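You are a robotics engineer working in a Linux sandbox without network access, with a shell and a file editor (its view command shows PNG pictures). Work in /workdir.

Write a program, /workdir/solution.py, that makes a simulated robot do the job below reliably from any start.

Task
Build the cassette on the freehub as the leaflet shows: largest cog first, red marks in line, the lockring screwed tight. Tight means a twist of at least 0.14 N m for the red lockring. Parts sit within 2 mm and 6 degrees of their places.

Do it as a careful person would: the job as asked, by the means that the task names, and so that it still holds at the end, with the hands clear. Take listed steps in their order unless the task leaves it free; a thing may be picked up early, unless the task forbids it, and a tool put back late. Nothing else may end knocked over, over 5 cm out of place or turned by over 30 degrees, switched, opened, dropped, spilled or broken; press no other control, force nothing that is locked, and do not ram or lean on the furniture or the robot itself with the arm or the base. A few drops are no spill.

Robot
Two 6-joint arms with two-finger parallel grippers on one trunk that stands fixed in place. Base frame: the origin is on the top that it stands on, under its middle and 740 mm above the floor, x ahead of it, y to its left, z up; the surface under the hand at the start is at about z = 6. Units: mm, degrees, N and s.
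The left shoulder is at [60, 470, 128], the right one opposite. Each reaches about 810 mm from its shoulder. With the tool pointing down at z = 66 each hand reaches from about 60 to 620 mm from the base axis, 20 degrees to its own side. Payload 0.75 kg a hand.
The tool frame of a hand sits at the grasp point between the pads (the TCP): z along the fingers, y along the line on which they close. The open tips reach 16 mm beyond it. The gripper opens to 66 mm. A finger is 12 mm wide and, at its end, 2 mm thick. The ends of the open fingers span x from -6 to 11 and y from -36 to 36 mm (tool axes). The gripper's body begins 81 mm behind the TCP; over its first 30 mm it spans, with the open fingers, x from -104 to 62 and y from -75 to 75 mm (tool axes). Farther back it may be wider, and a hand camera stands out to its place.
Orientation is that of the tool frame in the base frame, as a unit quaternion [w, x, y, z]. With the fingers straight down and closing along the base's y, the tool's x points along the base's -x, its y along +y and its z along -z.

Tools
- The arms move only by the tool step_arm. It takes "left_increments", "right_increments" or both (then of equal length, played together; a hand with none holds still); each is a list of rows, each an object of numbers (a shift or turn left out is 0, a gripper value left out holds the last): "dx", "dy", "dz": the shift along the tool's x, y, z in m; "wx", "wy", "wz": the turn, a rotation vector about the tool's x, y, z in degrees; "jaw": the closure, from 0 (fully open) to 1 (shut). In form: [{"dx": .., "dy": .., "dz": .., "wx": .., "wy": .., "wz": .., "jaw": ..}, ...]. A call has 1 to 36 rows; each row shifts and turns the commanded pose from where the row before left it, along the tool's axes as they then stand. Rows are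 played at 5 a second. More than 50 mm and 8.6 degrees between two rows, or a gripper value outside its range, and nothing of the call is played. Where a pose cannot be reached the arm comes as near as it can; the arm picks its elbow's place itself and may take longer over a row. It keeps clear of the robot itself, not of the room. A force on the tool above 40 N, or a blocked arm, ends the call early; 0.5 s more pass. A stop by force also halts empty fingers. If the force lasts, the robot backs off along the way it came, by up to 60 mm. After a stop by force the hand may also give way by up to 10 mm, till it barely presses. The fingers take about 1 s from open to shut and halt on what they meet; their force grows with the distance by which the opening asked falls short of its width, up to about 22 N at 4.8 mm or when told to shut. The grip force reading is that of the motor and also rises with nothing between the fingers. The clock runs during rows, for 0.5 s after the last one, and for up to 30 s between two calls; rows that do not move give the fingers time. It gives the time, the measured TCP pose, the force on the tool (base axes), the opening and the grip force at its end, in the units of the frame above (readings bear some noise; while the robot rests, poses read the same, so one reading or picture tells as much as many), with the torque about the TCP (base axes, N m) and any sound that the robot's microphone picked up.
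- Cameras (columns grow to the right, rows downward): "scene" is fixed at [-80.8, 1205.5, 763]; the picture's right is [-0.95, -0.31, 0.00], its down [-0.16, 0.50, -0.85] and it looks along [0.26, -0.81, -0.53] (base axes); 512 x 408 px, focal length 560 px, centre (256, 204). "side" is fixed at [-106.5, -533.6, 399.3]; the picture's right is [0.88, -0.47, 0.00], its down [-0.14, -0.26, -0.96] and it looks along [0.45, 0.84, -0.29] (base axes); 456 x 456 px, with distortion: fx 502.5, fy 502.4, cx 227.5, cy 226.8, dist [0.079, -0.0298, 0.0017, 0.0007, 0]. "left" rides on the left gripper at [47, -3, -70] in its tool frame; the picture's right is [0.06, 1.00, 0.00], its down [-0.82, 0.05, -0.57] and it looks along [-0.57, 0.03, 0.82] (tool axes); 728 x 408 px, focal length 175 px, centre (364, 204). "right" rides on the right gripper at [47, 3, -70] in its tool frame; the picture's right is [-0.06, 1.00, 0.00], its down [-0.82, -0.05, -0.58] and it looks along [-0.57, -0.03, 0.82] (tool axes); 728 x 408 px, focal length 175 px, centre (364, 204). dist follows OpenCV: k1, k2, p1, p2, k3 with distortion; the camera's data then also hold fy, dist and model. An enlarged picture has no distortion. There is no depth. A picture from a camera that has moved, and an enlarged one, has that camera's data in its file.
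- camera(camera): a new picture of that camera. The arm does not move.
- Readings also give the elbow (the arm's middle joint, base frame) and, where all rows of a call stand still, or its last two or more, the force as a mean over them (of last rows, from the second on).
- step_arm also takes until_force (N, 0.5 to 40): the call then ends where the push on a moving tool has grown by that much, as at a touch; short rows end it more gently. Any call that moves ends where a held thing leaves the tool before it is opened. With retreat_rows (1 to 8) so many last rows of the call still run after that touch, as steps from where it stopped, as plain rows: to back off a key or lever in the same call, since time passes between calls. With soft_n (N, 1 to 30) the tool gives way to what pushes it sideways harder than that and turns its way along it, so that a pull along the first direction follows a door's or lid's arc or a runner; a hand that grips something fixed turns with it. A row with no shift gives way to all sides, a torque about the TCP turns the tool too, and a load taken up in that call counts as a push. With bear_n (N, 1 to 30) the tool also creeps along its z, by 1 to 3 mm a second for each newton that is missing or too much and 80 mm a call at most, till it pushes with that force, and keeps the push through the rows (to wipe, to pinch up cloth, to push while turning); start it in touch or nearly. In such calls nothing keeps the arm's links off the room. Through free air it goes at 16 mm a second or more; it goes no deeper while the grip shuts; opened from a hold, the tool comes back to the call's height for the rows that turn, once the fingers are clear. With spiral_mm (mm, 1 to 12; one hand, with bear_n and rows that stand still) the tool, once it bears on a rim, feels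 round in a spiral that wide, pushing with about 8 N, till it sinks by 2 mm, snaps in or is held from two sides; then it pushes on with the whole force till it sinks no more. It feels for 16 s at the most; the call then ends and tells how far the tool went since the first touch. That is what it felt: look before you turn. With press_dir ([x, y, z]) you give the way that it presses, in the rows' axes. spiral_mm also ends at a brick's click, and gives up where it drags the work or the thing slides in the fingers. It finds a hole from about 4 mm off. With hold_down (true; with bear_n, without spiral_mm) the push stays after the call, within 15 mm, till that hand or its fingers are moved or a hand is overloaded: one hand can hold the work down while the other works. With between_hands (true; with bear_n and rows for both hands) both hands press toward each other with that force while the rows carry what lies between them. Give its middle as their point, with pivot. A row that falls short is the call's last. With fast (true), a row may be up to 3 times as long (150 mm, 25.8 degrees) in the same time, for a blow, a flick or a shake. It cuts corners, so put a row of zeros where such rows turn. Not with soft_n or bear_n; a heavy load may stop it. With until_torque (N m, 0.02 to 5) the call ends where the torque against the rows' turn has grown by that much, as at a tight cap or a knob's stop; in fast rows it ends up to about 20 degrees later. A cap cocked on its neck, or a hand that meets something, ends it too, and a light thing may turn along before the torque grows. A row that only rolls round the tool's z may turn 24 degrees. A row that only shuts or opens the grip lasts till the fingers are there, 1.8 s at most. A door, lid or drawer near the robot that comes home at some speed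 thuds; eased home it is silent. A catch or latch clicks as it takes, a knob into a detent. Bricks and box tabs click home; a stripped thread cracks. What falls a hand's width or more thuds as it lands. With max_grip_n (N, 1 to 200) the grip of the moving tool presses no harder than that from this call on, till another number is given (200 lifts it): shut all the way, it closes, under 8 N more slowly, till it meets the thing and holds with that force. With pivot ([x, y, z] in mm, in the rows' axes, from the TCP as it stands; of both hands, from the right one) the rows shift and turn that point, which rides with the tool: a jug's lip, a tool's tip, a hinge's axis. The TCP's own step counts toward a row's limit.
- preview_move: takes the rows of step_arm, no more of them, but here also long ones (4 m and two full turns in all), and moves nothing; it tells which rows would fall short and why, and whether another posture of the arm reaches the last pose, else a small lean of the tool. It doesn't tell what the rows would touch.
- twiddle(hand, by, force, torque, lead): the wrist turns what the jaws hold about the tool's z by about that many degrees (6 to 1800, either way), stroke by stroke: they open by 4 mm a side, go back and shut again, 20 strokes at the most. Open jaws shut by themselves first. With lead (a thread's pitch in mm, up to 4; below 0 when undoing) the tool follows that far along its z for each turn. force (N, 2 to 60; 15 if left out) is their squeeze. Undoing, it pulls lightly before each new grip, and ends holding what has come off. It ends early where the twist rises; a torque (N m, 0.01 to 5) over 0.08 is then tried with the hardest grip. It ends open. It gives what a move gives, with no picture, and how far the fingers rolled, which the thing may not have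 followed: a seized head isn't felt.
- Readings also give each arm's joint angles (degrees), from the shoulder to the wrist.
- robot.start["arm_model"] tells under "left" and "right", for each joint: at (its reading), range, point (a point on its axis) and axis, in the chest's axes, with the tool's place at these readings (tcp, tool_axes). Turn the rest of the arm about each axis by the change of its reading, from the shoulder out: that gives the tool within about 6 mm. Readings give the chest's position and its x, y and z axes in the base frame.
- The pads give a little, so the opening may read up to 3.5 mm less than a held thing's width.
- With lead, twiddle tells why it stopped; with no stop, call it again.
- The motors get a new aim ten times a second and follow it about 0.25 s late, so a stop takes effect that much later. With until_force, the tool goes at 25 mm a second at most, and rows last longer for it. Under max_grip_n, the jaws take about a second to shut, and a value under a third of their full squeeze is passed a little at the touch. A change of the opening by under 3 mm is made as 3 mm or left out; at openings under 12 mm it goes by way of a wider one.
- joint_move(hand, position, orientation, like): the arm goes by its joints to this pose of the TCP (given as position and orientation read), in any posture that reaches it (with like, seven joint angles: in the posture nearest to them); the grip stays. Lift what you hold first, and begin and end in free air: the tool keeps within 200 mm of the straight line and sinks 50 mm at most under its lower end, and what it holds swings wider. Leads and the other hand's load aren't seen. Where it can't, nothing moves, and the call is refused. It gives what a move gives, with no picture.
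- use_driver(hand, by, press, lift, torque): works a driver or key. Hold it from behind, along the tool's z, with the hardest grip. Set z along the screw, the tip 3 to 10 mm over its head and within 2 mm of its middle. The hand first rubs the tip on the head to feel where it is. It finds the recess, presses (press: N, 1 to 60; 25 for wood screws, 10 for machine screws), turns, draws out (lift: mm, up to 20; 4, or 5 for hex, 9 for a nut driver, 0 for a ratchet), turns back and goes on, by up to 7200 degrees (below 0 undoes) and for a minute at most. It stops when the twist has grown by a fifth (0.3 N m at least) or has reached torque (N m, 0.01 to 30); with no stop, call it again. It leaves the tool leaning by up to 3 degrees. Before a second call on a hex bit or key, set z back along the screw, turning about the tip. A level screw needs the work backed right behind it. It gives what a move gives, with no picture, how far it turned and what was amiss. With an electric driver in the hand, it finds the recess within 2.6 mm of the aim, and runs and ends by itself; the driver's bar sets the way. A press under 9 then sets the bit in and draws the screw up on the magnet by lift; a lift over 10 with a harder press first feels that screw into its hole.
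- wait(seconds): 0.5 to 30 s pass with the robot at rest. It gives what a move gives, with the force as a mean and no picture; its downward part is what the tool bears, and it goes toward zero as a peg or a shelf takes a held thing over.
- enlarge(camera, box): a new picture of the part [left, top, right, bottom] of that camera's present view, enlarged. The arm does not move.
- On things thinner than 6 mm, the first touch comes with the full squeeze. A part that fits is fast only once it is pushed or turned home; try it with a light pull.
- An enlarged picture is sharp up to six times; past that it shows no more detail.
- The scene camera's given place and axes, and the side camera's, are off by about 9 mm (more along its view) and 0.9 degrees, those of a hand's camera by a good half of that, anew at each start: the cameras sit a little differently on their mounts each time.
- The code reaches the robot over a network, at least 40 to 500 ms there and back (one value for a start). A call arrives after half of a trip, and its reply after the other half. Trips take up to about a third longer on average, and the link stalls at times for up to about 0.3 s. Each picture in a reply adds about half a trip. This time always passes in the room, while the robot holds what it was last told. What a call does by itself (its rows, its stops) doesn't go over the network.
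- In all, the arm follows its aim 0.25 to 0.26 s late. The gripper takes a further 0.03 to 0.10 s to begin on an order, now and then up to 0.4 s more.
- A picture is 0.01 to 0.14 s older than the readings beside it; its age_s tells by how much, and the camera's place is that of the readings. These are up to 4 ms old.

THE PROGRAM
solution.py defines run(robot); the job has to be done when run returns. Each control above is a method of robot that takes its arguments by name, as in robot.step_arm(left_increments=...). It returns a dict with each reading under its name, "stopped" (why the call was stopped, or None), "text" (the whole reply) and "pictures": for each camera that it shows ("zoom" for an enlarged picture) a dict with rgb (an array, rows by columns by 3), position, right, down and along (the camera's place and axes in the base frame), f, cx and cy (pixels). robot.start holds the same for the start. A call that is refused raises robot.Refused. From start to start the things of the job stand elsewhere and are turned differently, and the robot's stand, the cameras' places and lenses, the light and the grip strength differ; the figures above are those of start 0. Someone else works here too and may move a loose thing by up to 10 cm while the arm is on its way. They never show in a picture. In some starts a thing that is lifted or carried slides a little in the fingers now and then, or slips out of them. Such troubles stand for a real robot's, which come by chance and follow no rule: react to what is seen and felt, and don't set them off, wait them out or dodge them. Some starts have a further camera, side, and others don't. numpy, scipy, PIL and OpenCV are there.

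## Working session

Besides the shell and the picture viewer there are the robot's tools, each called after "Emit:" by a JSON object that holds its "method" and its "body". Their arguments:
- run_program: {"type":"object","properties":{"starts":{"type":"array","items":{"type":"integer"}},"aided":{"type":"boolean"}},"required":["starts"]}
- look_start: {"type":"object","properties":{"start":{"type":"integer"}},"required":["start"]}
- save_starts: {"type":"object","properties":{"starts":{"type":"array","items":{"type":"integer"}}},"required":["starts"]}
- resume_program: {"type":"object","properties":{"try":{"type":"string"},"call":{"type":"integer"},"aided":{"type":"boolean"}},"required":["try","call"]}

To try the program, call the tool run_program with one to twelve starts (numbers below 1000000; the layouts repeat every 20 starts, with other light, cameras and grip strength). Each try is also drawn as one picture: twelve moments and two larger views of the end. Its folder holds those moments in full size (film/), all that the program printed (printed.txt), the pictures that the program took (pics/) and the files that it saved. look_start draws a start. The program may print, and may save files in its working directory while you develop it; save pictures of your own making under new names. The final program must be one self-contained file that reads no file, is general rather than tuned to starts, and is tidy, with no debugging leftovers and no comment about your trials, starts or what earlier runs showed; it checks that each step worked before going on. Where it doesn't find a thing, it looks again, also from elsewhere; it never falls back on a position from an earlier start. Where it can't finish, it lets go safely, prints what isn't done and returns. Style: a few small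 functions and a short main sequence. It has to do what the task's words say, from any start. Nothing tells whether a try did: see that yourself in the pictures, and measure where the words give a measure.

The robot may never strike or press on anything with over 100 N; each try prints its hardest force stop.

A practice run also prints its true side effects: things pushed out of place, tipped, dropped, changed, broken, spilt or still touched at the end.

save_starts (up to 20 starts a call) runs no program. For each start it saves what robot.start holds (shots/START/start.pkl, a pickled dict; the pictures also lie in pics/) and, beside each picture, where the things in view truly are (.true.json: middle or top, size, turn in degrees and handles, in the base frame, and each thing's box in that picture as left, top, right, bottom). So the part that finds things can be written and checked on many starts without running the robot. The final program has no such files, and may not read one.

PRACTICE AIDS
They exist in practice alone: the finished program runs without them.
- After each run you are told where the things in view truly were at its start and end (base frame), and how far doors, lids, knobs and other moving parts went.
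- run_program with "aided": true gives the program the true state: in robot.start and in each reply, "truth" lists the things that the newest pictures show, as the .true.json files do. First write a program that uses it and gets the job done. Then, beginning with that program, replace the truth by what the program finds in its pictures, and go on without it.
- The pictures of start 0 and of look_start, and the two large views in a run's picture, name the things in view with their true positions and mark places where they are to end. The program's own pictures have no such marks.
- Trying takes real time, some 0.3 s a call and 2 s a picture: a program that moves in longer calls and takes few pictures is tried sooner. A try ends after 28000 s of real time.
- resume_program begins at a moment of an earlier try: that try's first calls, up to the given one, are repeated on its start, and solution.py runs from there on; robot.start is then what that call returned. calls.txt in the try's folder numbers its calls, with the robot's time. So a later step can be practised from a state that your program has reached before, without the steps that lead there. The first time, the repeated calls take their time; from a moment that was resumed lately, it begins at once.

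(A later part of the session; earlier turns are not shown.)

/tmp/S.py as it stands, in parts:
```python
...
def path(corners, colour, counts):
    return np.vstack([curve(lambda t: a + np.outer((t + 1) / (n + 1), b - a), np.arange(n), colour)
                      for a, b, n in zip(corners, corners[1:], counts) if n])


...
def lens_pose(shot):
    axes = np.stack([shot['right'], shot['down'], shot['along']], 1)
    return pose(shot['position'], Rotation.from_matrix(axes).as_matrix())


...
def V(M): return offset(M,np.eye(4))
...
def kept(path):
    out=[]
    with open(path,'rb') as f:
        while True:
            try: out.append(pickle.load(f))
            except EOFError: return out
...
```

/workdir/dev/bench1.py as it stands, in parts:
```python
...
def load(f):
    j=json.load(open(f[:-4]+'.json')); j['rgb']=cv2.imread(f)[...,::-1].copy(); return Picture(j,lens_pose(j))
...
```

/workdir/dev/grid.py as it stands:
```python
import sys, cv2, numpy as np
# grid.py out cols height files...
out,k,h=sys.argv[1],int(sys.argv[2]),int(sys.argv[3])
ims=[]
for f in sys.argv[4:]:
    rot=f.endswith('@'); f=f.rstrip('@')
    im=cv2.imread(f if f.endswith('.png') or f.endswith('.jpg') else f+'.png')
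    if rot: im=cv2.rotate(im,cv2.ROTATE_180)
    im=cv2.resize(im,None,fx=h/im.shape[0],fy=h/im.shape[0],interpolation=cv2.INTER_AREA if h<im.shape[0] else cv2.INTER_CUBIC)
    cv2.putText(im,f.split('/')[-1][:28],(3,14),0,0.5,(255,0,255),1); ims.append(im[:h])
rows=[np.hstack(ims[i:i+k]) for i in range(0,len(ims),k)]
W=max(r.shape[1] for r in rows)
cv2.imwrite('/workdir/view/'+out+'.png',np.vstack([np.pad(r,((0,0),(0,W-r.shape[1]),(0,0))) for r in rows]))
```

View /workdir/runs/041_start18/film.png

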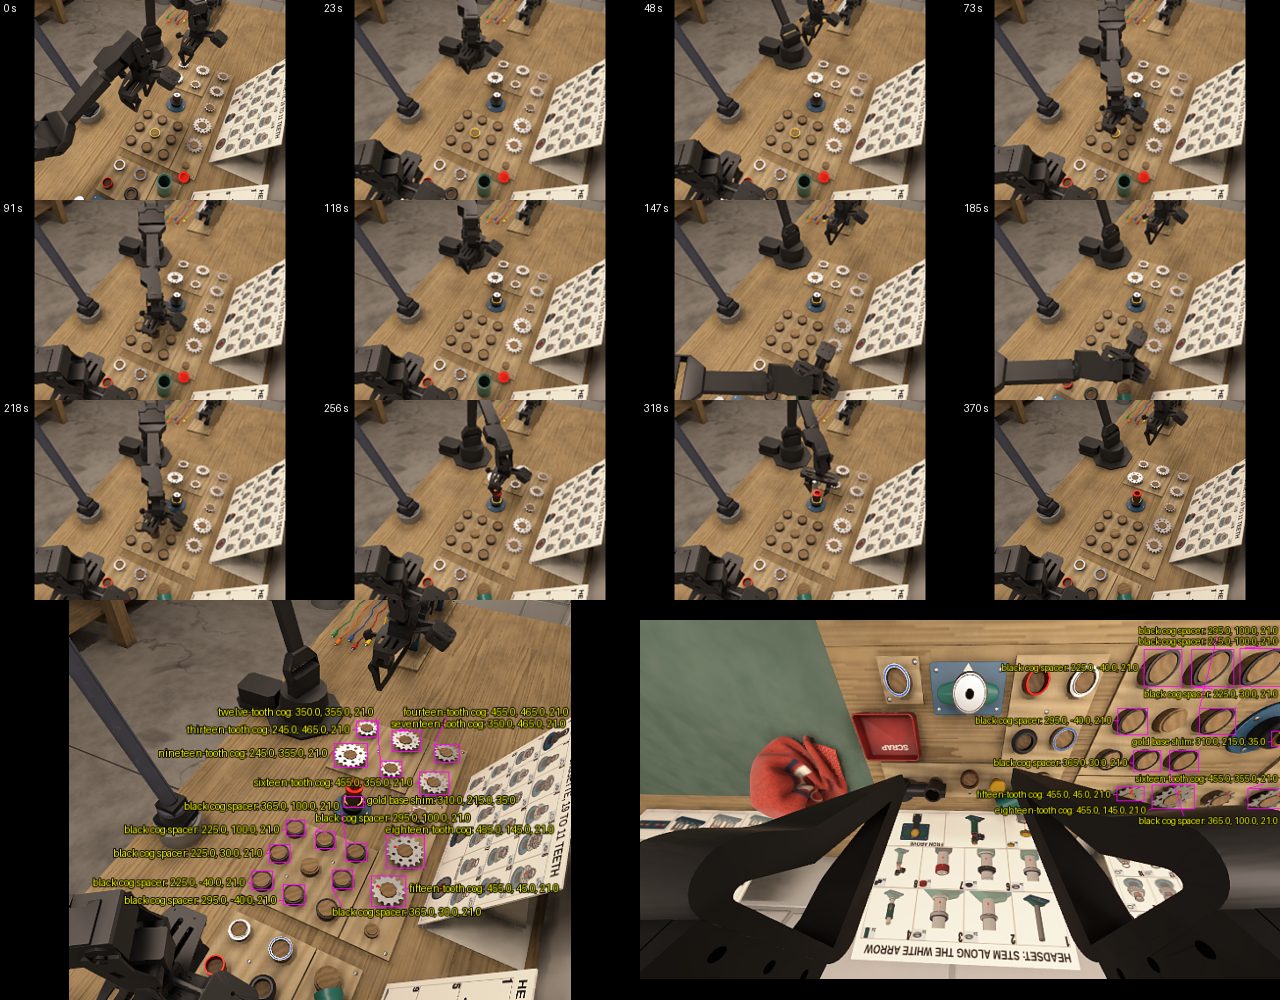

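```bash
cd /workdir; python dev/grid.py out 4 330 runs/041_start15/00[12]*.jpg runs/041_start6/028*.jpg runs/041_start11/02[789]*.jpg runs/041_start18/01[89]*.jpg runs/041_start18/020*.jpg runs/041_start14/03[4-6]*.jpg; for s in 14 16; do echo == $s; awk '/set down/{k=1} k' runs/041_start$s/log.txt | grep -vE "scan.*\] 0 #" | sed -E 's/ +/ /g; s/\[ /[/g' | cut -c1-150 | grep -v held | head -20; done
```

```text
== 14
 set down [293.39 30.91 34.93 -0.08 -0.21 59.91] [-5.2 -12.9 5.2] 37.8 
 found [293.5 31.83 27.69 -0.77 -0.72 60. ] 1.02 #31
 near [292.78 32.72 29.39 0.35 0.32 60. ] 1.08 grip [0. 0. 0. 0.77 0.72 -60. ] 
 near [292.66 32.21 30.04 0.32 0.65 60. ] 1.1 grip [0. 0. 0. 0.77 0.72 -60. ] #32
 down False 8 [-1.18 1.8 -1.95] [6.7 -11.1 -2. ] 
 lifted [-1.67 -0.01 6.44 -0.03 -0.53 60.01] 0.99 37.8 #33
 hub [310.48 217.87 69.6 -0.19 0.31 -2.81] 0.67 miss [0.23 -1.75 11.57 0.46 -0.97 -0.38] 117 
 hub [310.78 218.02 69.25 -0.33 0.73 -2.84] 0.66 miss [-0.49 0.14 -0.3 -0.02 -0.29 -0.01] 120 #35
 hub [311.07 218.53 69.63 -0.48 0.85 -2.71] 0.68 miss [-0.44 -0.71 0.31 0.09 -0.3 -0.25] 125 
 hub [311.51 218.44 69.33 -0.45 1.11 -2.75] 0.69 miss [-0.76 -0.07 0.25 -0.01 -0.48 -0.44] 133 
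 hub [311.78 218.22 69.11 -0.54 1.27 -2.85] 0.69 miss [-0.33 -0.02 0.45 -0.12 -0.79 -0.34] 138 
 RELEASE lockring [-0.33 -0.02 0.45 -0.12 -0.79 -0.34] up 1.5 tool [-1.04 1.18 -3.22] 4 
 hub [310.83 216.03 69.34 0. -0. -2.87] 0.93 
 LOCK [-3.9 -2.39 10.91 10.26 5.23 -0.07] 0 #36
lockring 1 327.5 143 
 scan [536.28 141.23 -0.38 1.05 -3.67 -0.01] 0.44 #43
 scan [531.68 141.03 10.18 24.6 -15.95 -0.42] 0.4 #44
 scan [546.18 149.36 9.12 24.24 10.24 -0.89] 0.5 #56
 scan [534.86 141.67 1.02 0.43 -2.27 0.01] 0.42 #63
 scan [532.51 141.41 6.93 18.24 -29.33 0.26] 0.41 #64
== 16
 set down [296.74 25.12 33.02 -0.39 -0.11 59.99] [-5.1 -10.2 2.6] 38.1 
 found [293.16 28.51 32.24 -0.3 -0.78 60. ] 1.02 #30
 near [292.87 28.3 34.46 0.43 0.27 59.97] 1.02 grip [0. 0. 0. 0.3 0.78 -60. ] 
 near [293.07 28.42 34.91 0.62 0.52 60. ] 1.05 grip [0. 0. 0. 0.3 0.78 -60. ] #31
 down True 8 [-0.46 -0.43 0.18] [1.9 -3.7 4.4] 
 lifted [-0.7 0.1 9.15 -0.7 -0.28 59.79] 1.05 38.1 #32
 hub [309.41 216.02 71.79 -0.27 0.34 1.8 ] 0.72 miss [-0.79 0.77 10.9 0.76 -1.12 0.08] 125 
 hub [309.4 215.91 72. -0.22 0.49 1.77] 0.65 miss [-0.37 0.66 -0.18 -0.11 -0.01 0.12] 128 #34
 hub [309.27 215.05 71.68 0.17 0.46 1.81] 0.73 miss [0.26 0.75 0.88 -1.04 -0.7 -0.27] 149 
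 hub [309.37 215.11 71.65 0.4 0.44 1.72] 0.71 miss [-0.46 -0.1 0.73 -0.3 -0.12 0.28] 152 
 hub [309.4 215.22 71.76 0.31 0.43 1.76] 0.72 miss [-0.3 -0.36 0.63 -0.18 0.08 0.36] 155 
 hub [309.39 215.23 71.75 0.26 0.42 1.72] 0.7 miss [-0.32 -0.19 0.33 -0.15 0.1 0.4 ] 158 
 RELEASE lockring [-0.32 -0.19 0.33 -0.15 0.1 0.4 ] up 1.5 tool [-0.14 1.44 2.07] 5 
 hub [308.59 216.81 72.1 -0. -0. 1.81] 0.49 
 LOCK [1.46 0.27 6.16 -0.01 -0.2 -0. ] 1.01 #35
 stroke [309.32 215.69 78.93 -0.36 -0.23 1.81] 0.94 38.1 False 23.200000000000003 [0.25, 0.35, 0.09] [1.5 -0.5 6.3] [] #36
 turned 278.20000000000005 [0.1, 0.08, 0.09] [0.6 -1.5 8.8] [] 
 stroke [309.25 215.91 78.59 -0.27 -0.05 1.81] 0.9 37.8 False 23.099999999999994 [0.25, 0.27, 0.11] [6.3 -4.1 -0.6] [] #37
 turned 556.5 [0.19, 0.24, 0.07] [6.8 -7.7 -1.1] [] 
 stroke [309.48 215.78 77.6 -0.45 -0.21 1.81] 0.89 37.8 False 23.89999999999999 [-0.1, -0.06, 0.1] [-5.2 4.4 -0.3] [] #38
```

View /workdir/view/out.png

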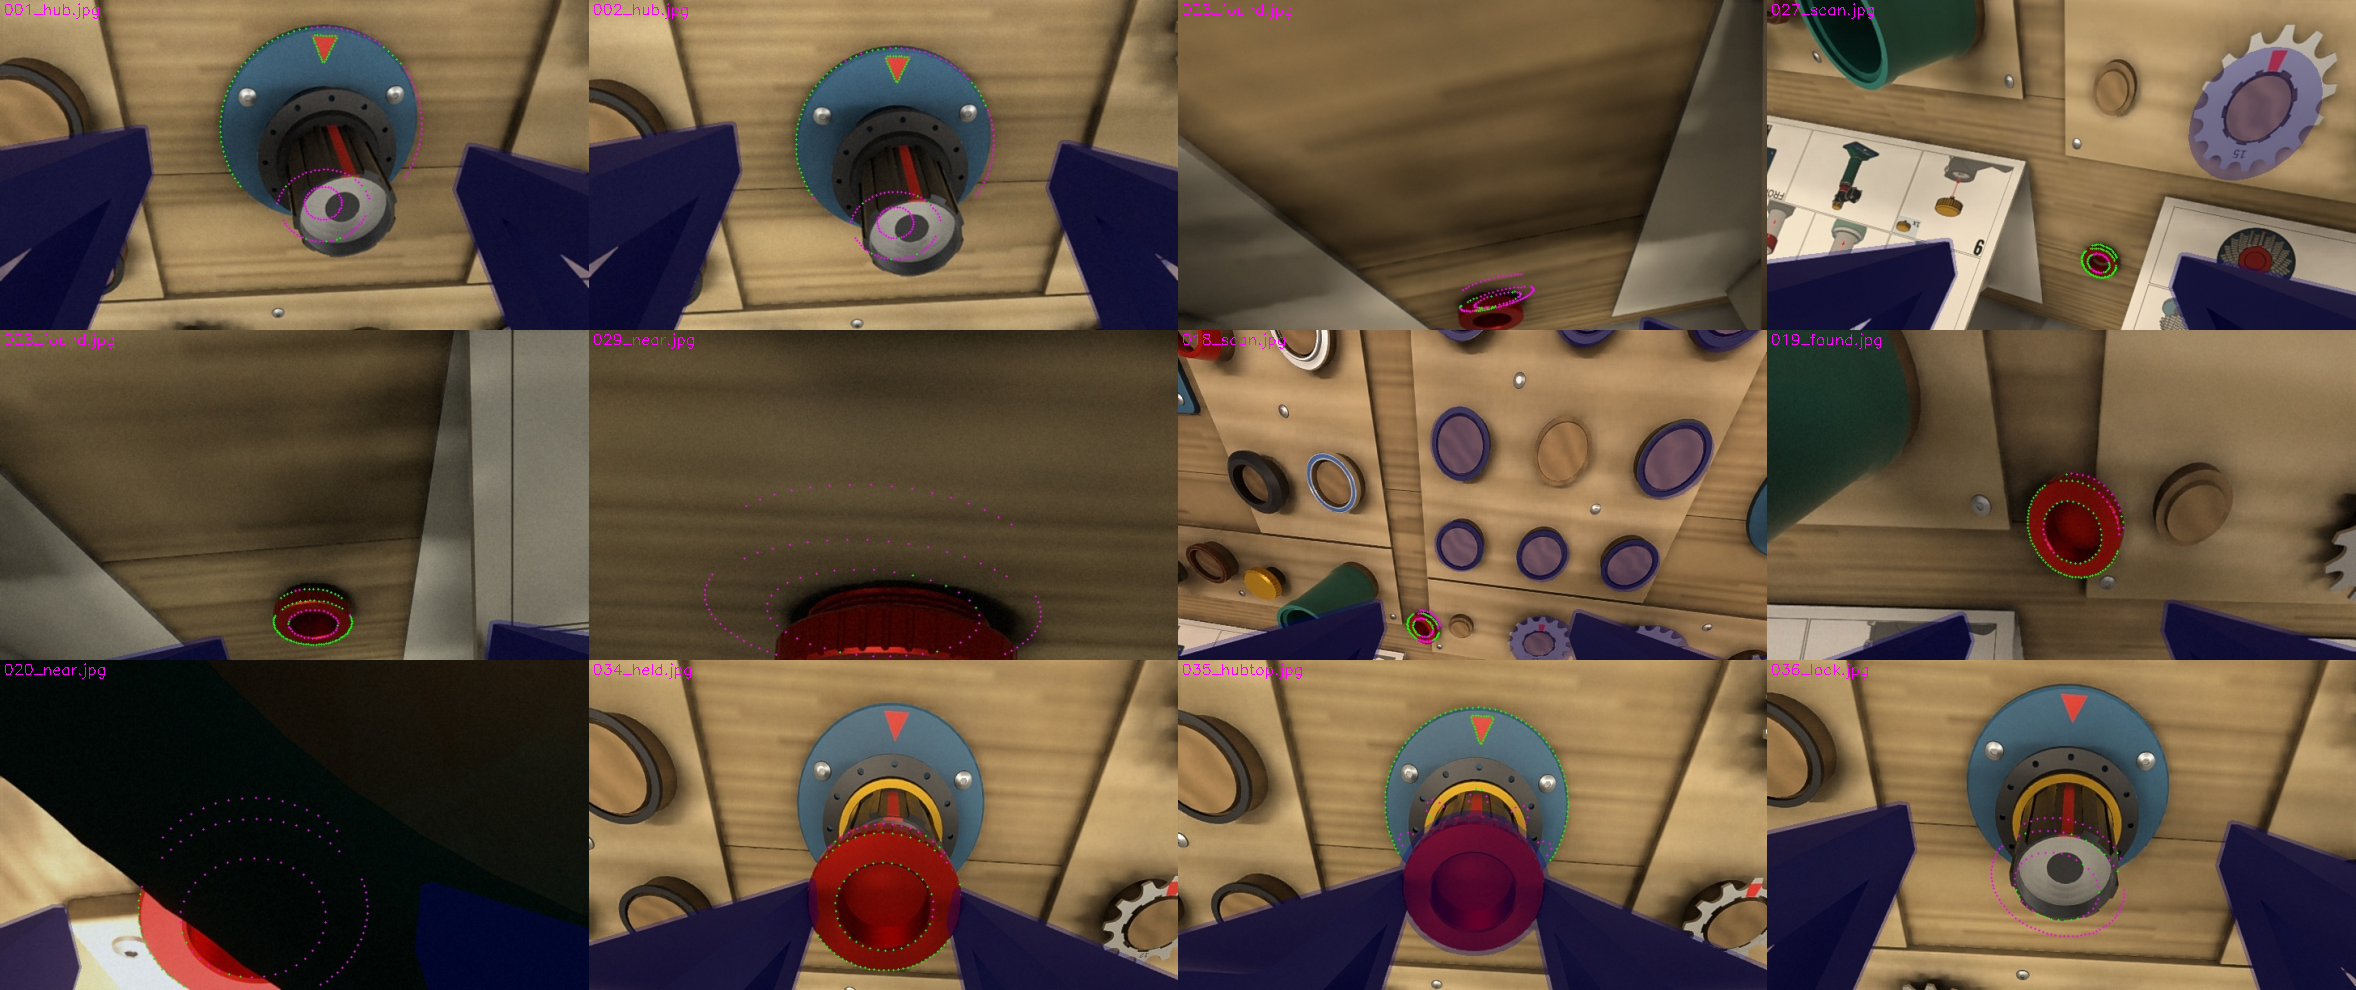

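```bash
cd /workdir; tail -16 runs/041_start16/log.txt | sed -E 's/ +/ /g; s/\[ /[/g' | cut -c1-230; python - <<'E'
import pickle,cv2,numpy as np
s=pickle.load(open('/workdir/shots/11/start.pkl','rb'))
print({k:v['rgb'].shape for k,v in s['pictures'].items()})
ims=[cv2.resize(s['pictures'][k]['rgb'][...,::-1],None,fx=f,fy=f,interpolation=cv2.INTER_CUBIC) for k,f in (('scene',900/408),('right',900/408)) if k in s['pictures']]
ims[1]=ims[1][:,:1200]
cv2.imwrite('/workdir/view/out.png',np.hstack(ims))
E
```

```text
 turned 835.5 [0.07, -0.04, 0.05] [-2.9 0.5 2.2] [] 
 stroke [309.32 215.91 76.95 -0.25 -0.11 1.81] 0.87 38.1 False 23.5 [0.1, 0.29, 0.05] [-0.8 0.6 -0.5] [] #39
 turned 1113.7 [0.04, 0.04, 0.17] [4.7 -4.4 0.5] [] 
 stroke [309.26 215.92 76.08 -0.11 -0.17 1.81] 0.91 38.1 False 22.200000000000003 [0.18, 0.31, 0.26] [11.7 -8.6 0.1] [] #40
 STOP left stopped in row 7 (left hand): the held thing left the tool; the commanded pose is now the measured one [313.6, 222.3, 93.9] 
 turned 1211.7 [0.03, 0.15, 0.0] [-1.9 1.8 -0.4] ['stopped in row 7 (left hand): the held thing left the tool; the commanded pose is now the measured one'] 
 stroke [309.29 215.34 76.16 -0.69 -0.23 1.81] 1.08 38.1 False 22.299999999999997 [0.07, 0.24, 0.29] [1.1 0.1 5.5] [] #41
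 STOP left stopped in row 12 (left hand): the held thing left the tool; the commanded pose is now the measured one [310.5, 217.2, 88.6] 
 turned 1366.1000000000001 [-0.26, -0.3, 0.02] [0.6 -0.9 3.7] ['stopped in row 12 (left hand): the held thing left the tool; the commanded pose is now the measured one'] 
 stroke [309.34 214.95 78.06 -1.66 -0.23 1.81] 0.9 0.0 False 23.900000000000006 [0.1, -0.03, -0.04] [-6.3 9.9 3.8] [] #42
 turned 1644.2000000000003 [-0.28, -0.22, 0.11] [-6.3 6. 4. ] [] 
 stroke [309.57 215.2 78.26 -0.64 0.25 1.8 ] 0.74 0.0 False 23.900000000000006 [0.17, 0.26, 0.03] [0.4 -0.7 0.3] [] #43
 turned 1922.8000000000002 [0.14, 0.27, 0.04] [-0.7 0.8 0. ] [] 
 stroke [309.46 215.06 79.14 -0.75 -0.09 1.81] 0.83 0.0 False 23.900000000000006 [-0.1, 0.0, 0.0] [-4.6 5. -0.7] [] #44
 turned 2201.8 [0.24, 0.34, 0.03] [1.7 -2.3 1.5] [] 
FAILED the lockring does not get tight 
{'scene': (408, 512, 3), 'right': (408, 728, 3), 'left': (408, 728, 3), 'side': (456, 456, 3)}
```

View /workdir/view/out.png

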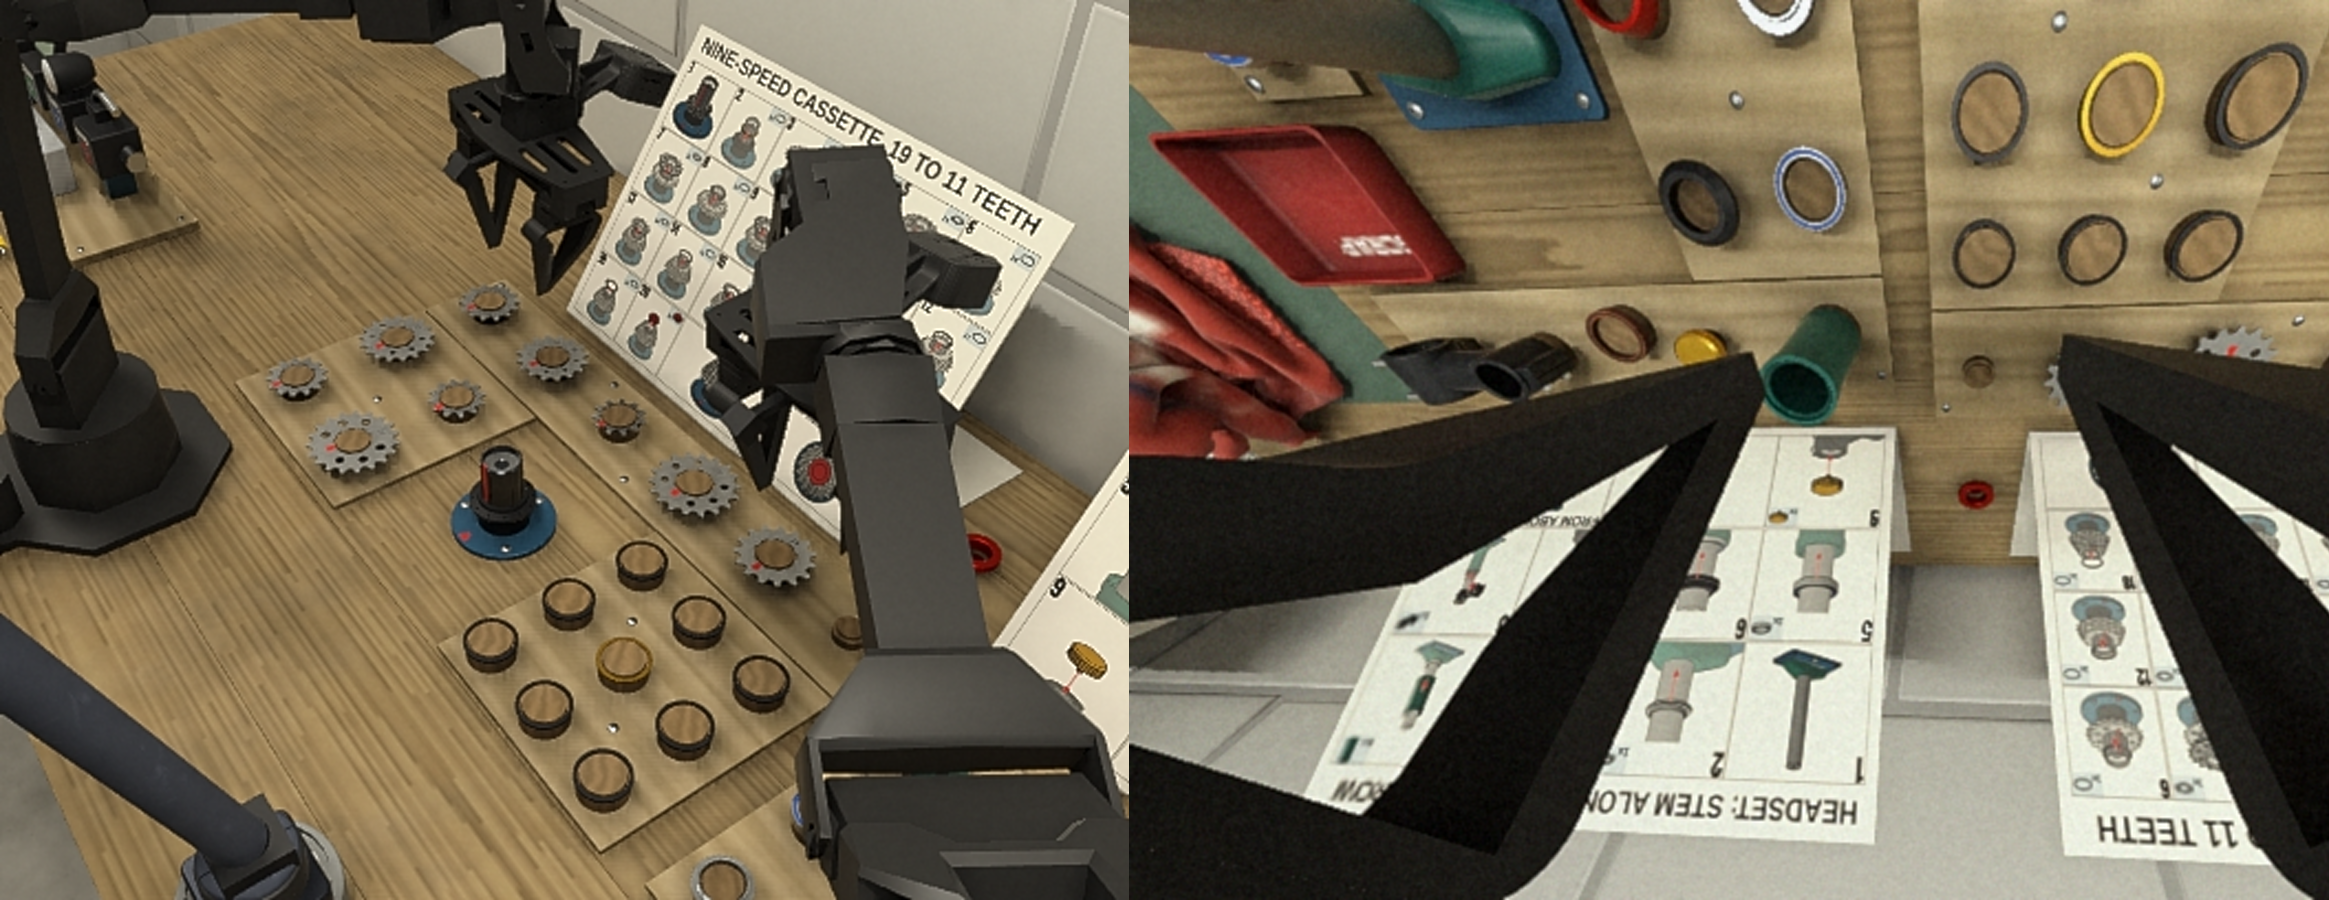

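```bash
cd /workdir; python - <<'E'
import sys,pickle
sys.path.insert(0,'/tmp')
from S import *
s=pickle.load(open('/workdir/shots/11/start.pkl','rb'))
def ray(cam,u):
    p=s['pictures'][cam]; L=lens_pose(p); d=L[:3,:3]@[(u[0]-p['cx'])/p['f'],(u[1]-p['cy'])/p['f'],1]; return L[:3,3],d/norm(d)
def tri(*rs):
    A=sum(np.eye(3)-np.outer(d,d) for o,d in rs); b=sum((np.eye(3)-np.outer(d,d))@o for o,d in rs); X=np.linalg.solve(A,b); return X.round(),[round(norm(np.cross(X-o,d))) for o,d in rs]
def plane(r,ax,v): o,d=r; return (o+d*(v-o[ax])/d[ax]).round()
R=lambda x,y: ray('right',((x-1129)/2.206,y/2.206)); S_=lambda x,y: ray('scene',(x/2.206,y/2.206))
print('R foot',plane(R(1896,428),2,0),'L foot',plane(R(2028,432),2,0),'rear',plane(R(1909,552),2,0),plane(R(2011,555),2,0),'ring',plane(R(1976,495),2,12),'peg',plane(R(1978,372),2,23),'15T-ish shim',plane(R(2121,104),2,22))
print('L top',tri(R(2066,855),S_(1075,224)),'scene foot',plane(S_(567,308),2,0),'rear',plane(S_(1022,470),2,0),'ring',plane(S_(980,548),2,12),'peg',plane(S_(848,628),2,23),'shim',plane(S_(624,660),2,22))
print('tube',plane(R(1830,325),2,20),plane(R(1802,387),2,99))
ims=[cv2.resize(s['pictures'][k]['rgb'][...,::-1],None,fx=f,fy=f,interpolation=cv2.INTER_CUBIC) for k,f in (('side',900/456),)]
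s=pickle.load(open('/workdir/shots/0/start.pkl','rb'))
ims+=[cv2.resize(s['pictures'][k]['rgb'][...,::-1],None,fx=f,fy=f,interpolation=cv2.INTER_CUBIC) for k,f in (('side',900/456),)]
cv2.imwrite('/workdir/view/out.png',np.hstack(ims))
E
awk '/^lockring/{k=1} k' runs/041_start11/log.txt | grep -vE "scan.*\] 0 #" | sed -E 's/ +/ /g; s/\[ /[/g' | cut -c1-170 | head -8; python - <<'E'
import sys
sys.path.insert(0,'/tmp')
from S import *
T=kept('/workdir/runs/041_start11/trace.pkl')
for t in [t for t in T if t[0]=='right'][3:12]: print(t[1],V(t[2]).round(0),V(t[3]).round(0),t[4],t[5],t[8])
E
```

```text
R foot [ 483. -121.    0.] L foot [493.   2.   0.] rear [ 654. -124.    0.] [665.  -4.   0.] ring [558. -47.  12.] peg [421. -47.  23.] 15T-ish shim [267.  30.  22.]
L top (array([689.,   7., 252.]), [12, 12]) scene foot [541. 445.   0.] rear [723.  13.   0.] ring [608. -35.  12.] peg [452. -39.  23.] shim [298.  35.  22.]
tube [ 379. -157.   20.] [ 393. -159.   99.]
lockring 0 167.0 67 
 scan [602.43 -38.32 5.68 -0.77 -1.54 0. ] 1.0 #27
 found [647.05 -53.65 3.4 1.72 -1.68 0. ] 0.81 #28
 STOP right stopped in row 3 (right hand): the arm was blocked (upper arm on something outside); the commanded pose is now the measured one [605.3, -55.4, 32.2] 
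 near [655.61 -56.21 9.56 2.22 -2.27 -0. ] 0 grip [0. 0. 0. -1.65 -39.31 0.59] #29
 found [698.11 -55.54 9.66 5.9 -7.9 0.13] 0.65 #30
 LAG right [40.52 -20.67 -47.94 -2.8 2.91 -1.57] [648.6 -42.1 87.9 -36.25 135.27 19.03] [-11.3 -2. 8.9] 
 near [705.62 -49.8 5.76 2.37 -2.31 0.19] 0.86 grip [0. 0. 0. 7.07 -30.79 29.56] 
228.8 [568. -38.  68.   3. 145.   8.] [565. -34.  77.   3. 144.   9.] [46.9, 51.4, 0.0, 44.3, -24.9, 57.0, 57.7] [-12.5 -11.2   4.5] go
232.1 [577. -55.  49.   0. 144.   1.] [576. -51.  55.   1. 143.   2.] [46.3, 53.5, 0.0, 44.9, -29.7, 57.2, 57.9] [-0.3 -0.2  3.4] go
233.6 [577. -55.  49.   0. 144.   1.] [577. -55.  52.   0. 144.   1.] [46.0, 53.7, 0.0, 44.9, -29.7, 57.6, 57.2] [-11.  -12.    0.3] jaws
236.0 [639. -56.  34.   0. 144.   1.] [605. -55.  32.  -1. 144.  -1.] [44.3, 65.4, 0.0, 25.5, -27.7, 64.7, 50.0] [19.5 18.4 -4.7] settle
237.1 [605. -55.  32.  -1. 144.  -1.] [602. -53.  36.  -1. 144.  -1.] [44.7, 64.0, 0.0, 27.7, -28.1, 63.9, 50.6] [21.1 22.2 -2.6] settle
242.9 [ 300. -330.  260.    0. -175.   -1.] [ 294. -334.  266.    1. -177.   -4.] [27.5, -15.4, 0.0, 99.3, 3.7, 97.6, 27.5] [6.5 2.9 2.2] go
248.9 [584. -54.  66.   3. 144.   7.] [581. -51.  90.   3. 143.   9.] [44.7, 49.3, 0.0, 46.4, -25.0, 54.9, 56.1] [-7.8 -9.2  1.9] go
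252.8 [623. -63.  55. -36. 139.  16.] [618. -56.  81. -36. 137.  18.] [36.9, 50.5, 0.0, 46.8, -1.8, 42.9, 8.1] [-18.8 -12.4   1.5] go
254.1 [623. -63.  55. -36. 139.  16.] [619. -56.  81. -36. 137.  18.] [36.8, 50.6, 0.0, 46.7, -1.6, 42.9, 8.0] [-17.4 -11.6   0.2] jaws
```

View /workdir/view/out.png

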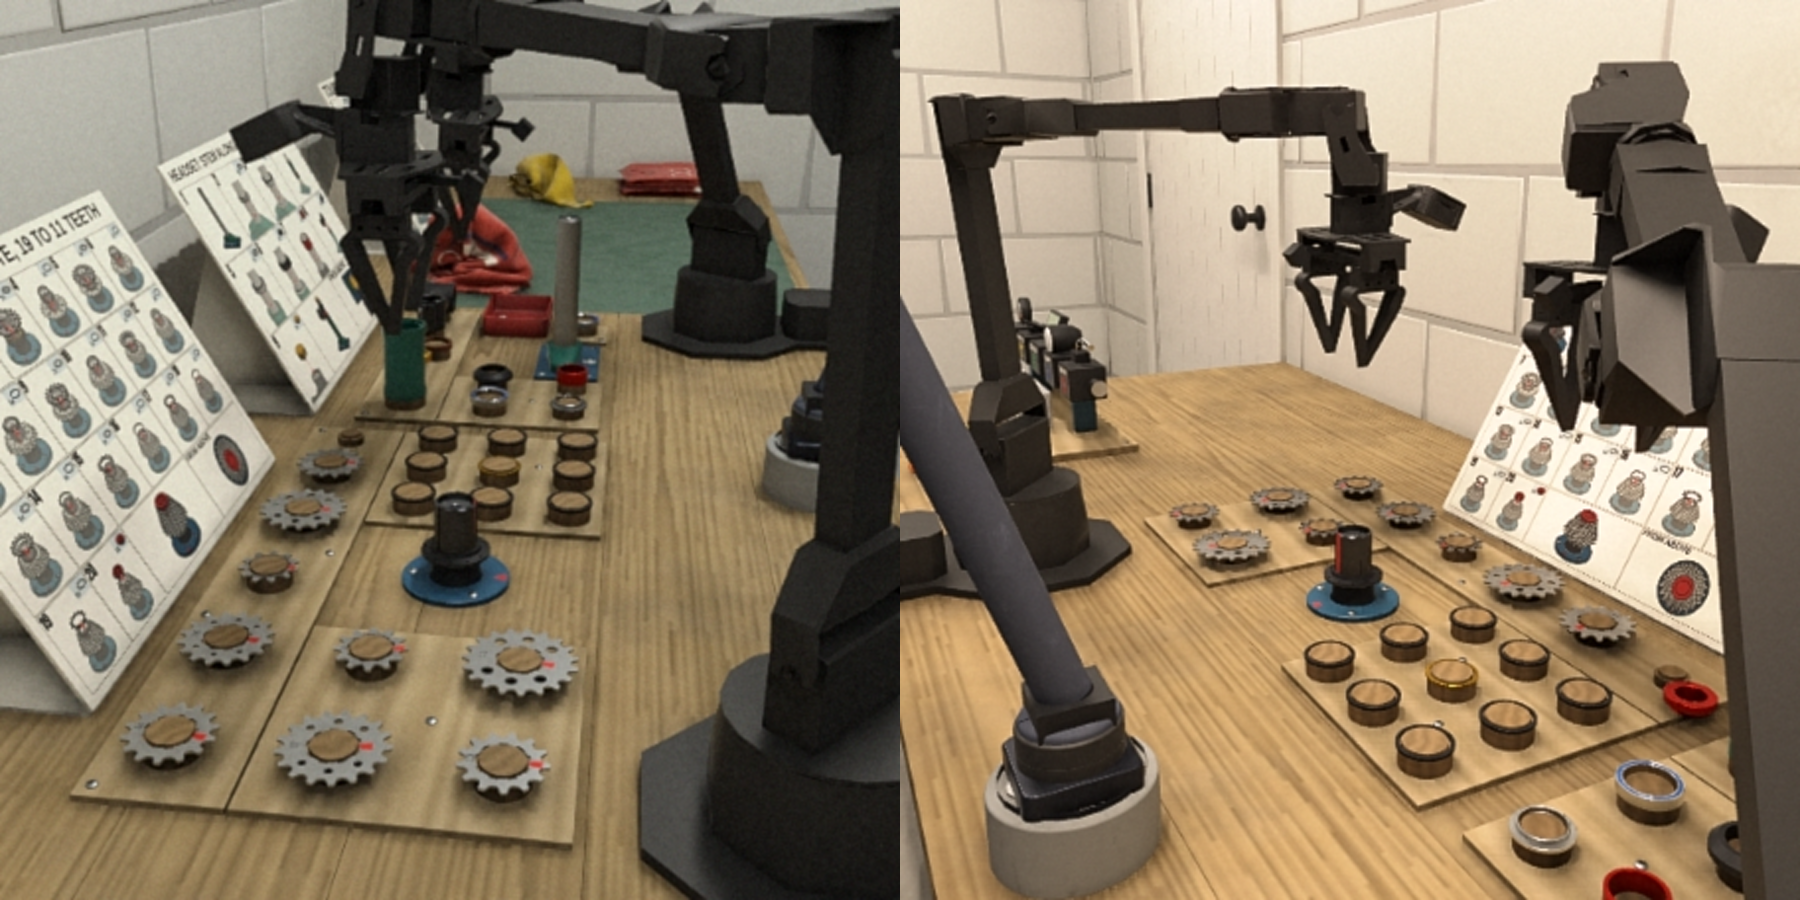

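```bash
cd /workdir; ls runs/041_start11/film runs/041_start6/pics | tr '\n' ' ' | cut -c1-900; awk '/^lockring/{k=1} k' runs/041_start6/log.txt | grep -vE "scan.*\] 0 #" | sed -E 's/ +/ /g; s/\[ /[/g' | cut -c1-170 | head -8; python dev/grid.py out 3 400 runs/041_start6/027*.jpg runs/041_start6/028*.jpg runs/041_start6/030*.jpg runs/041_start11/03[0-2]*.jpg
```

```text
runs/041_start11/film: 00_0s.png 01_24s.png 02_53s.png 03_76s.png 04_92s.png 05_111s.png 06_141s.png 07_167s.png 08_201s.png 09_243s.png 10_303s.png 11_346s.png  runs/041_start6/pics: 000_left.json 000_left.png 000_right.json 000_right.png 000_scene.json 000_scene.png 000_side.json 000_side.png 001_left.json 001_left.png 002_zoom.json 002_zoom.png 003_right.json 003_right.png 004_zoom.json 004_zoom.png 008_zoom.json 008_zoom.png 010_zoom.json 010_zoom.png 013_zoom.json 013_zoom.png 015_zoom.json 015_zoom.png 018_zoom.json 018_zoom.png 021_zoom.json 021_zoom.png 024_zoom.json 024_zoom.png 026_zoom.json 026_zoom.png 030_zoom.json 030_zoom.png 033_zoom.json 033_zoom.png 036_zoom.json 036_zoom.png 040_zoom.json 040_zoom.png 044_zoom.json 044_zoom.png 051_zoom.json 051_zoom.png 056_zoom.json 056_zoom.png 068_zoom.json 068_zoom.png 073_zoom.json 073_zoom.png 082_zoom.json 082_zoom.png 104_zoom
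lockring 0 165.7 66 
 scan [581.8 -35.97 6.1 -0.26 -1.49 0. ] 1.01 #27
 found [634.96 -54.95 11.21 -7.21 16.16 -0.23] 0.23 #28
 scan [579.78 -35.37 8.68 0.67 -0.76 0.06] 1.02 #29
 found [598.27 -80.12 13.49 -1.38 34.53 0.37] 0 #30
FAILED the lockring is not in sight 
```

View /workdir/view/out.png

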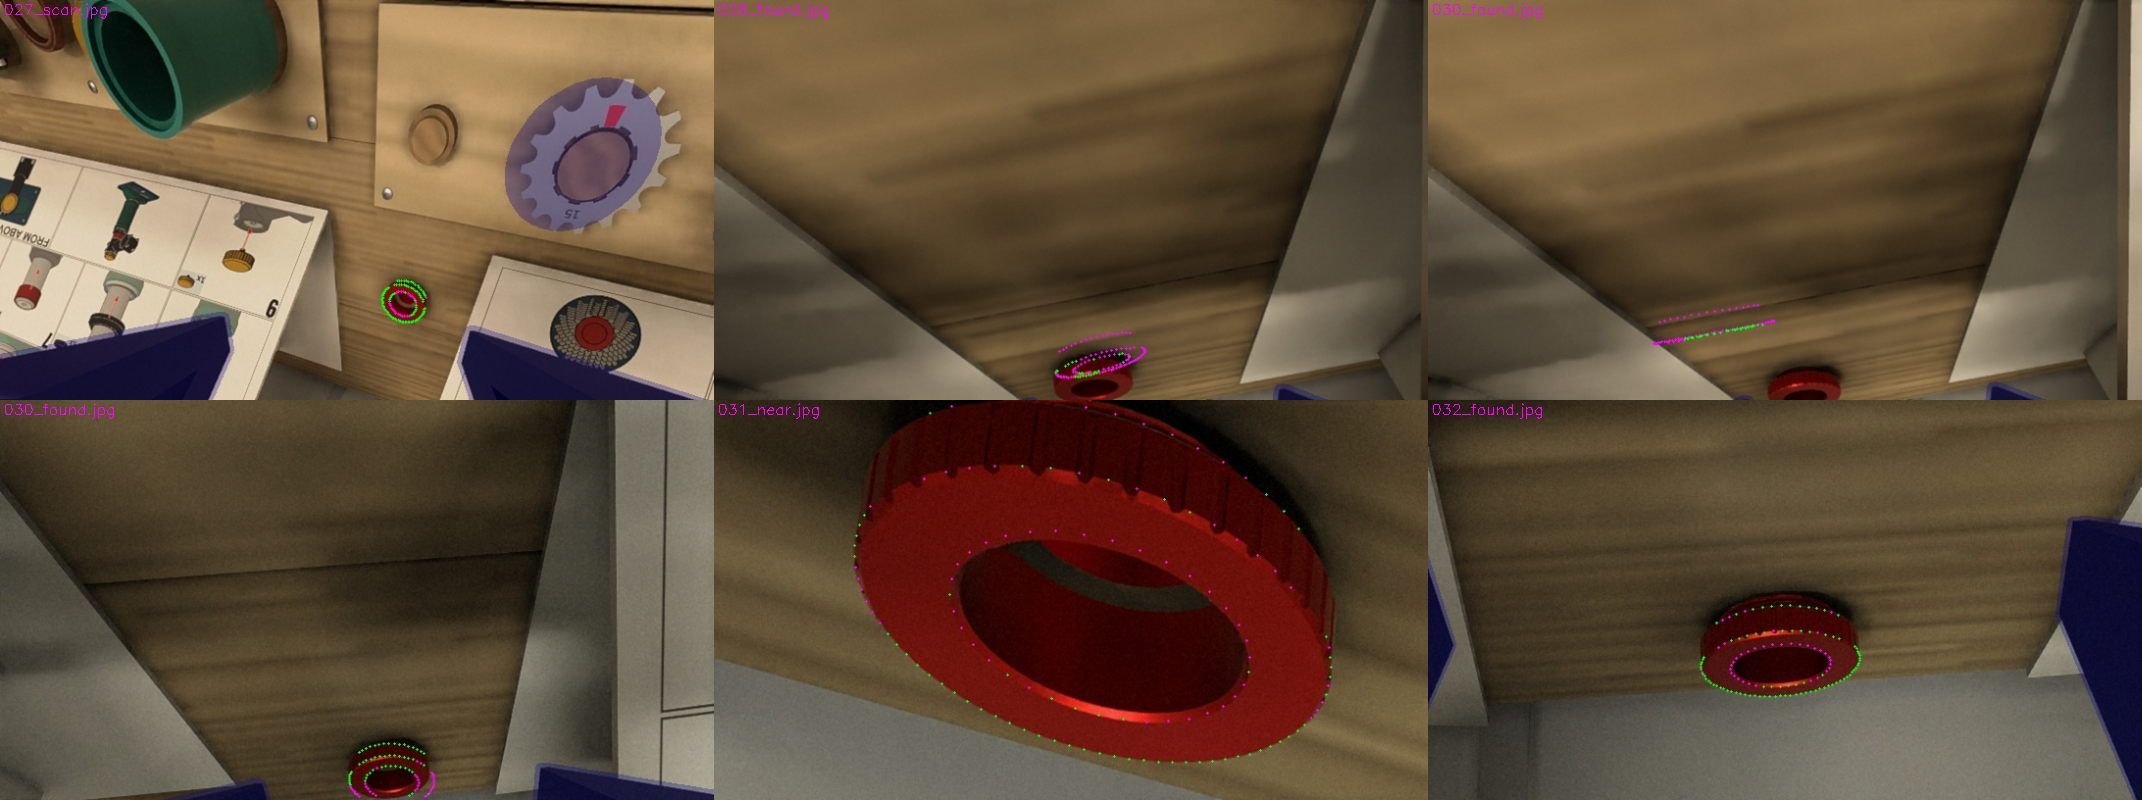

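```bash
cd /workdir; cat > v2/mv.py <<'E'
import sys,re,glob
import numpy as np
def nums(l): return np.array([float(x) for x in re.findall(r'-?\d+\.\d*',l[l.index('['):l.index(']')])])
for r in sys.argv[1:]:
  for d in sorted(glob.glob(f'/workdir/runs/{r}_start*'),key=lambda d:int(d.split('start')[1])):
    L=open(d+'/log.txt').read().split('lockring 0')
    if len(L)<2: continue
    L=[l.strip() for l in L[1].split('\n')]; out=[]
    for l in L:
        if l.startswith('lifted'): break
        if l.startswith(('scan','found','near')):
            q=float(l[l.index(']')+1:].split()[0])
            if q>.55 or not l.startswith('scan'): v=nums(l); out.append(f'{l[0]}({v[0]:.0f},{v[1]:.0f},{v[2]:.0f}){q:.1f}')
    print(d[-7:],' '.join(out[:6]))
E
python v2/mv.py 039 040 041; python dev/grid.py out 2 500 runs/041_start11/film/08*.png runs/041_start11/film/09*.png runs/041_start6/film/0[89]*.png
```

```text
start20 s(448,-61,12)1.0 f(445,-67,14)0.9 n(446,-63,15)0.8 n(448,-62,16)0.9
start23 s(435,-129,13)1.1 f(439,-122,15)1.0 n(438,-123,16)1.0 n(438,-123,17)1.0
start25 s(439,-61,11)1.0 f(434,-59,11)1.0 n(441,-52,16)0.0 f(424,-50,8)0.0
start27 s(549,-76,8)1.0 f(550,-72,6)0.8 n(550,-73,7)0.9 n(551,-74,7)0.9
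start29 s(416,-67,9)0.9 f(418,-63,19)0.9 n(417,-62,18)0.8 n(418,-63,18)1.0
_start0 s(450,-62,10)1.0 f(439,-68,14)1.0 n(438,-69,16)1.1 n(438,-69,16)1.1
_start1 s(514,-77,13)0.7 f(513,-89,15)0.8 n(512,-88,14)0.8 n(514,-88,14)0.9
_start2 s(562,-64,9)1.0 f(559,-72,4)0.8 n(561,-77,8)0.8 n(561,-77,9)0.9
_start3 s(437,-131,7)1.0 f(439,-121,15)1.0 n(438,-123,16)1.0 n(438,-123,17)1.0
_start4 s(102,74,16)1.0 f(107,69,10)1.0 n(107,68,12)1.1 n(107,68,13)1.1
_start5 s(440,-61,10)1.0 f(433,-64,17)0.9 n(433,-64,18)1.1 n(433,-64,18)1.1
_start6 s(582,-36,7)1.0
_start7 s(550,-77,6)1.0 f(550,-71,6)0.8 n(549,-73,7)0.9 n(550,-73,7)0.8
_start8 s(429,-67,11)0.8 f(422,-58,19)0.9 n(422,-58,19)0.9 n(422,-57,20)0.9
_start9 s(416,-68,8)0.9 f(417,-64,18)0.9 n(416,-63,18)0.8 n(418,-64,18)0.9
_start2 s(563,-64,8)1.0 f(558,-70,5)0.8 n(560,-74,9)0.9 n(561,-73,9)0.8
_start6 s(582,-36,6)1.0 f(635,-55,11)0.2 s(580,-35,9)1.0 f(598,-80,13)0.0
start10 s(203,236,3)1.1 f(204,234,8)1.0 n(204,234,10)1.1 n(204,234,10)1.1
start11 s(602,-38,6)1.0 f(647,-54,3)0.8 n(656,-56,10)0.0 f(698,-56,10)0.7 n(706,-50,6)0.9 n(704,-50,6)0.8
start12 s(116,39,10)1.0 f(119,38,7)1.0 n(119,38,9)1.1 n(120,38,9)1.1
start13 s(563,-45,5)0.9 f(560,-39,10)0.8 n(558,-38,11)0.8 n(559,-37,11)0.9
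start14 s(541,-46,3)0.9 f(537,-44,8)0.8 n(536,-44,9)0.9 n(535,-45,9)0.8
start16 s(546,-54,6)1.1 f(545,-59,8)0.8 n(544,-59,9)0.9 n(546,-59,8)0.9
start17 s(557,-21,8)1.0 f(545,-17,13)0.8 n(545,-16,13)0.9 n(546,-15,13)0.9
start18 s(469,-93,2)0.6 f(465,-89,11)0.9 n(473,-85,18)0.0 f(464,-89,11)0.9 n(472,-87,21)0.9 n(472,-87,21)0.9
start19 s(359,181,4)1.0 f(356,180,7)1.0 n(356,180,10)1.0 n(356,180,10)1.1
```

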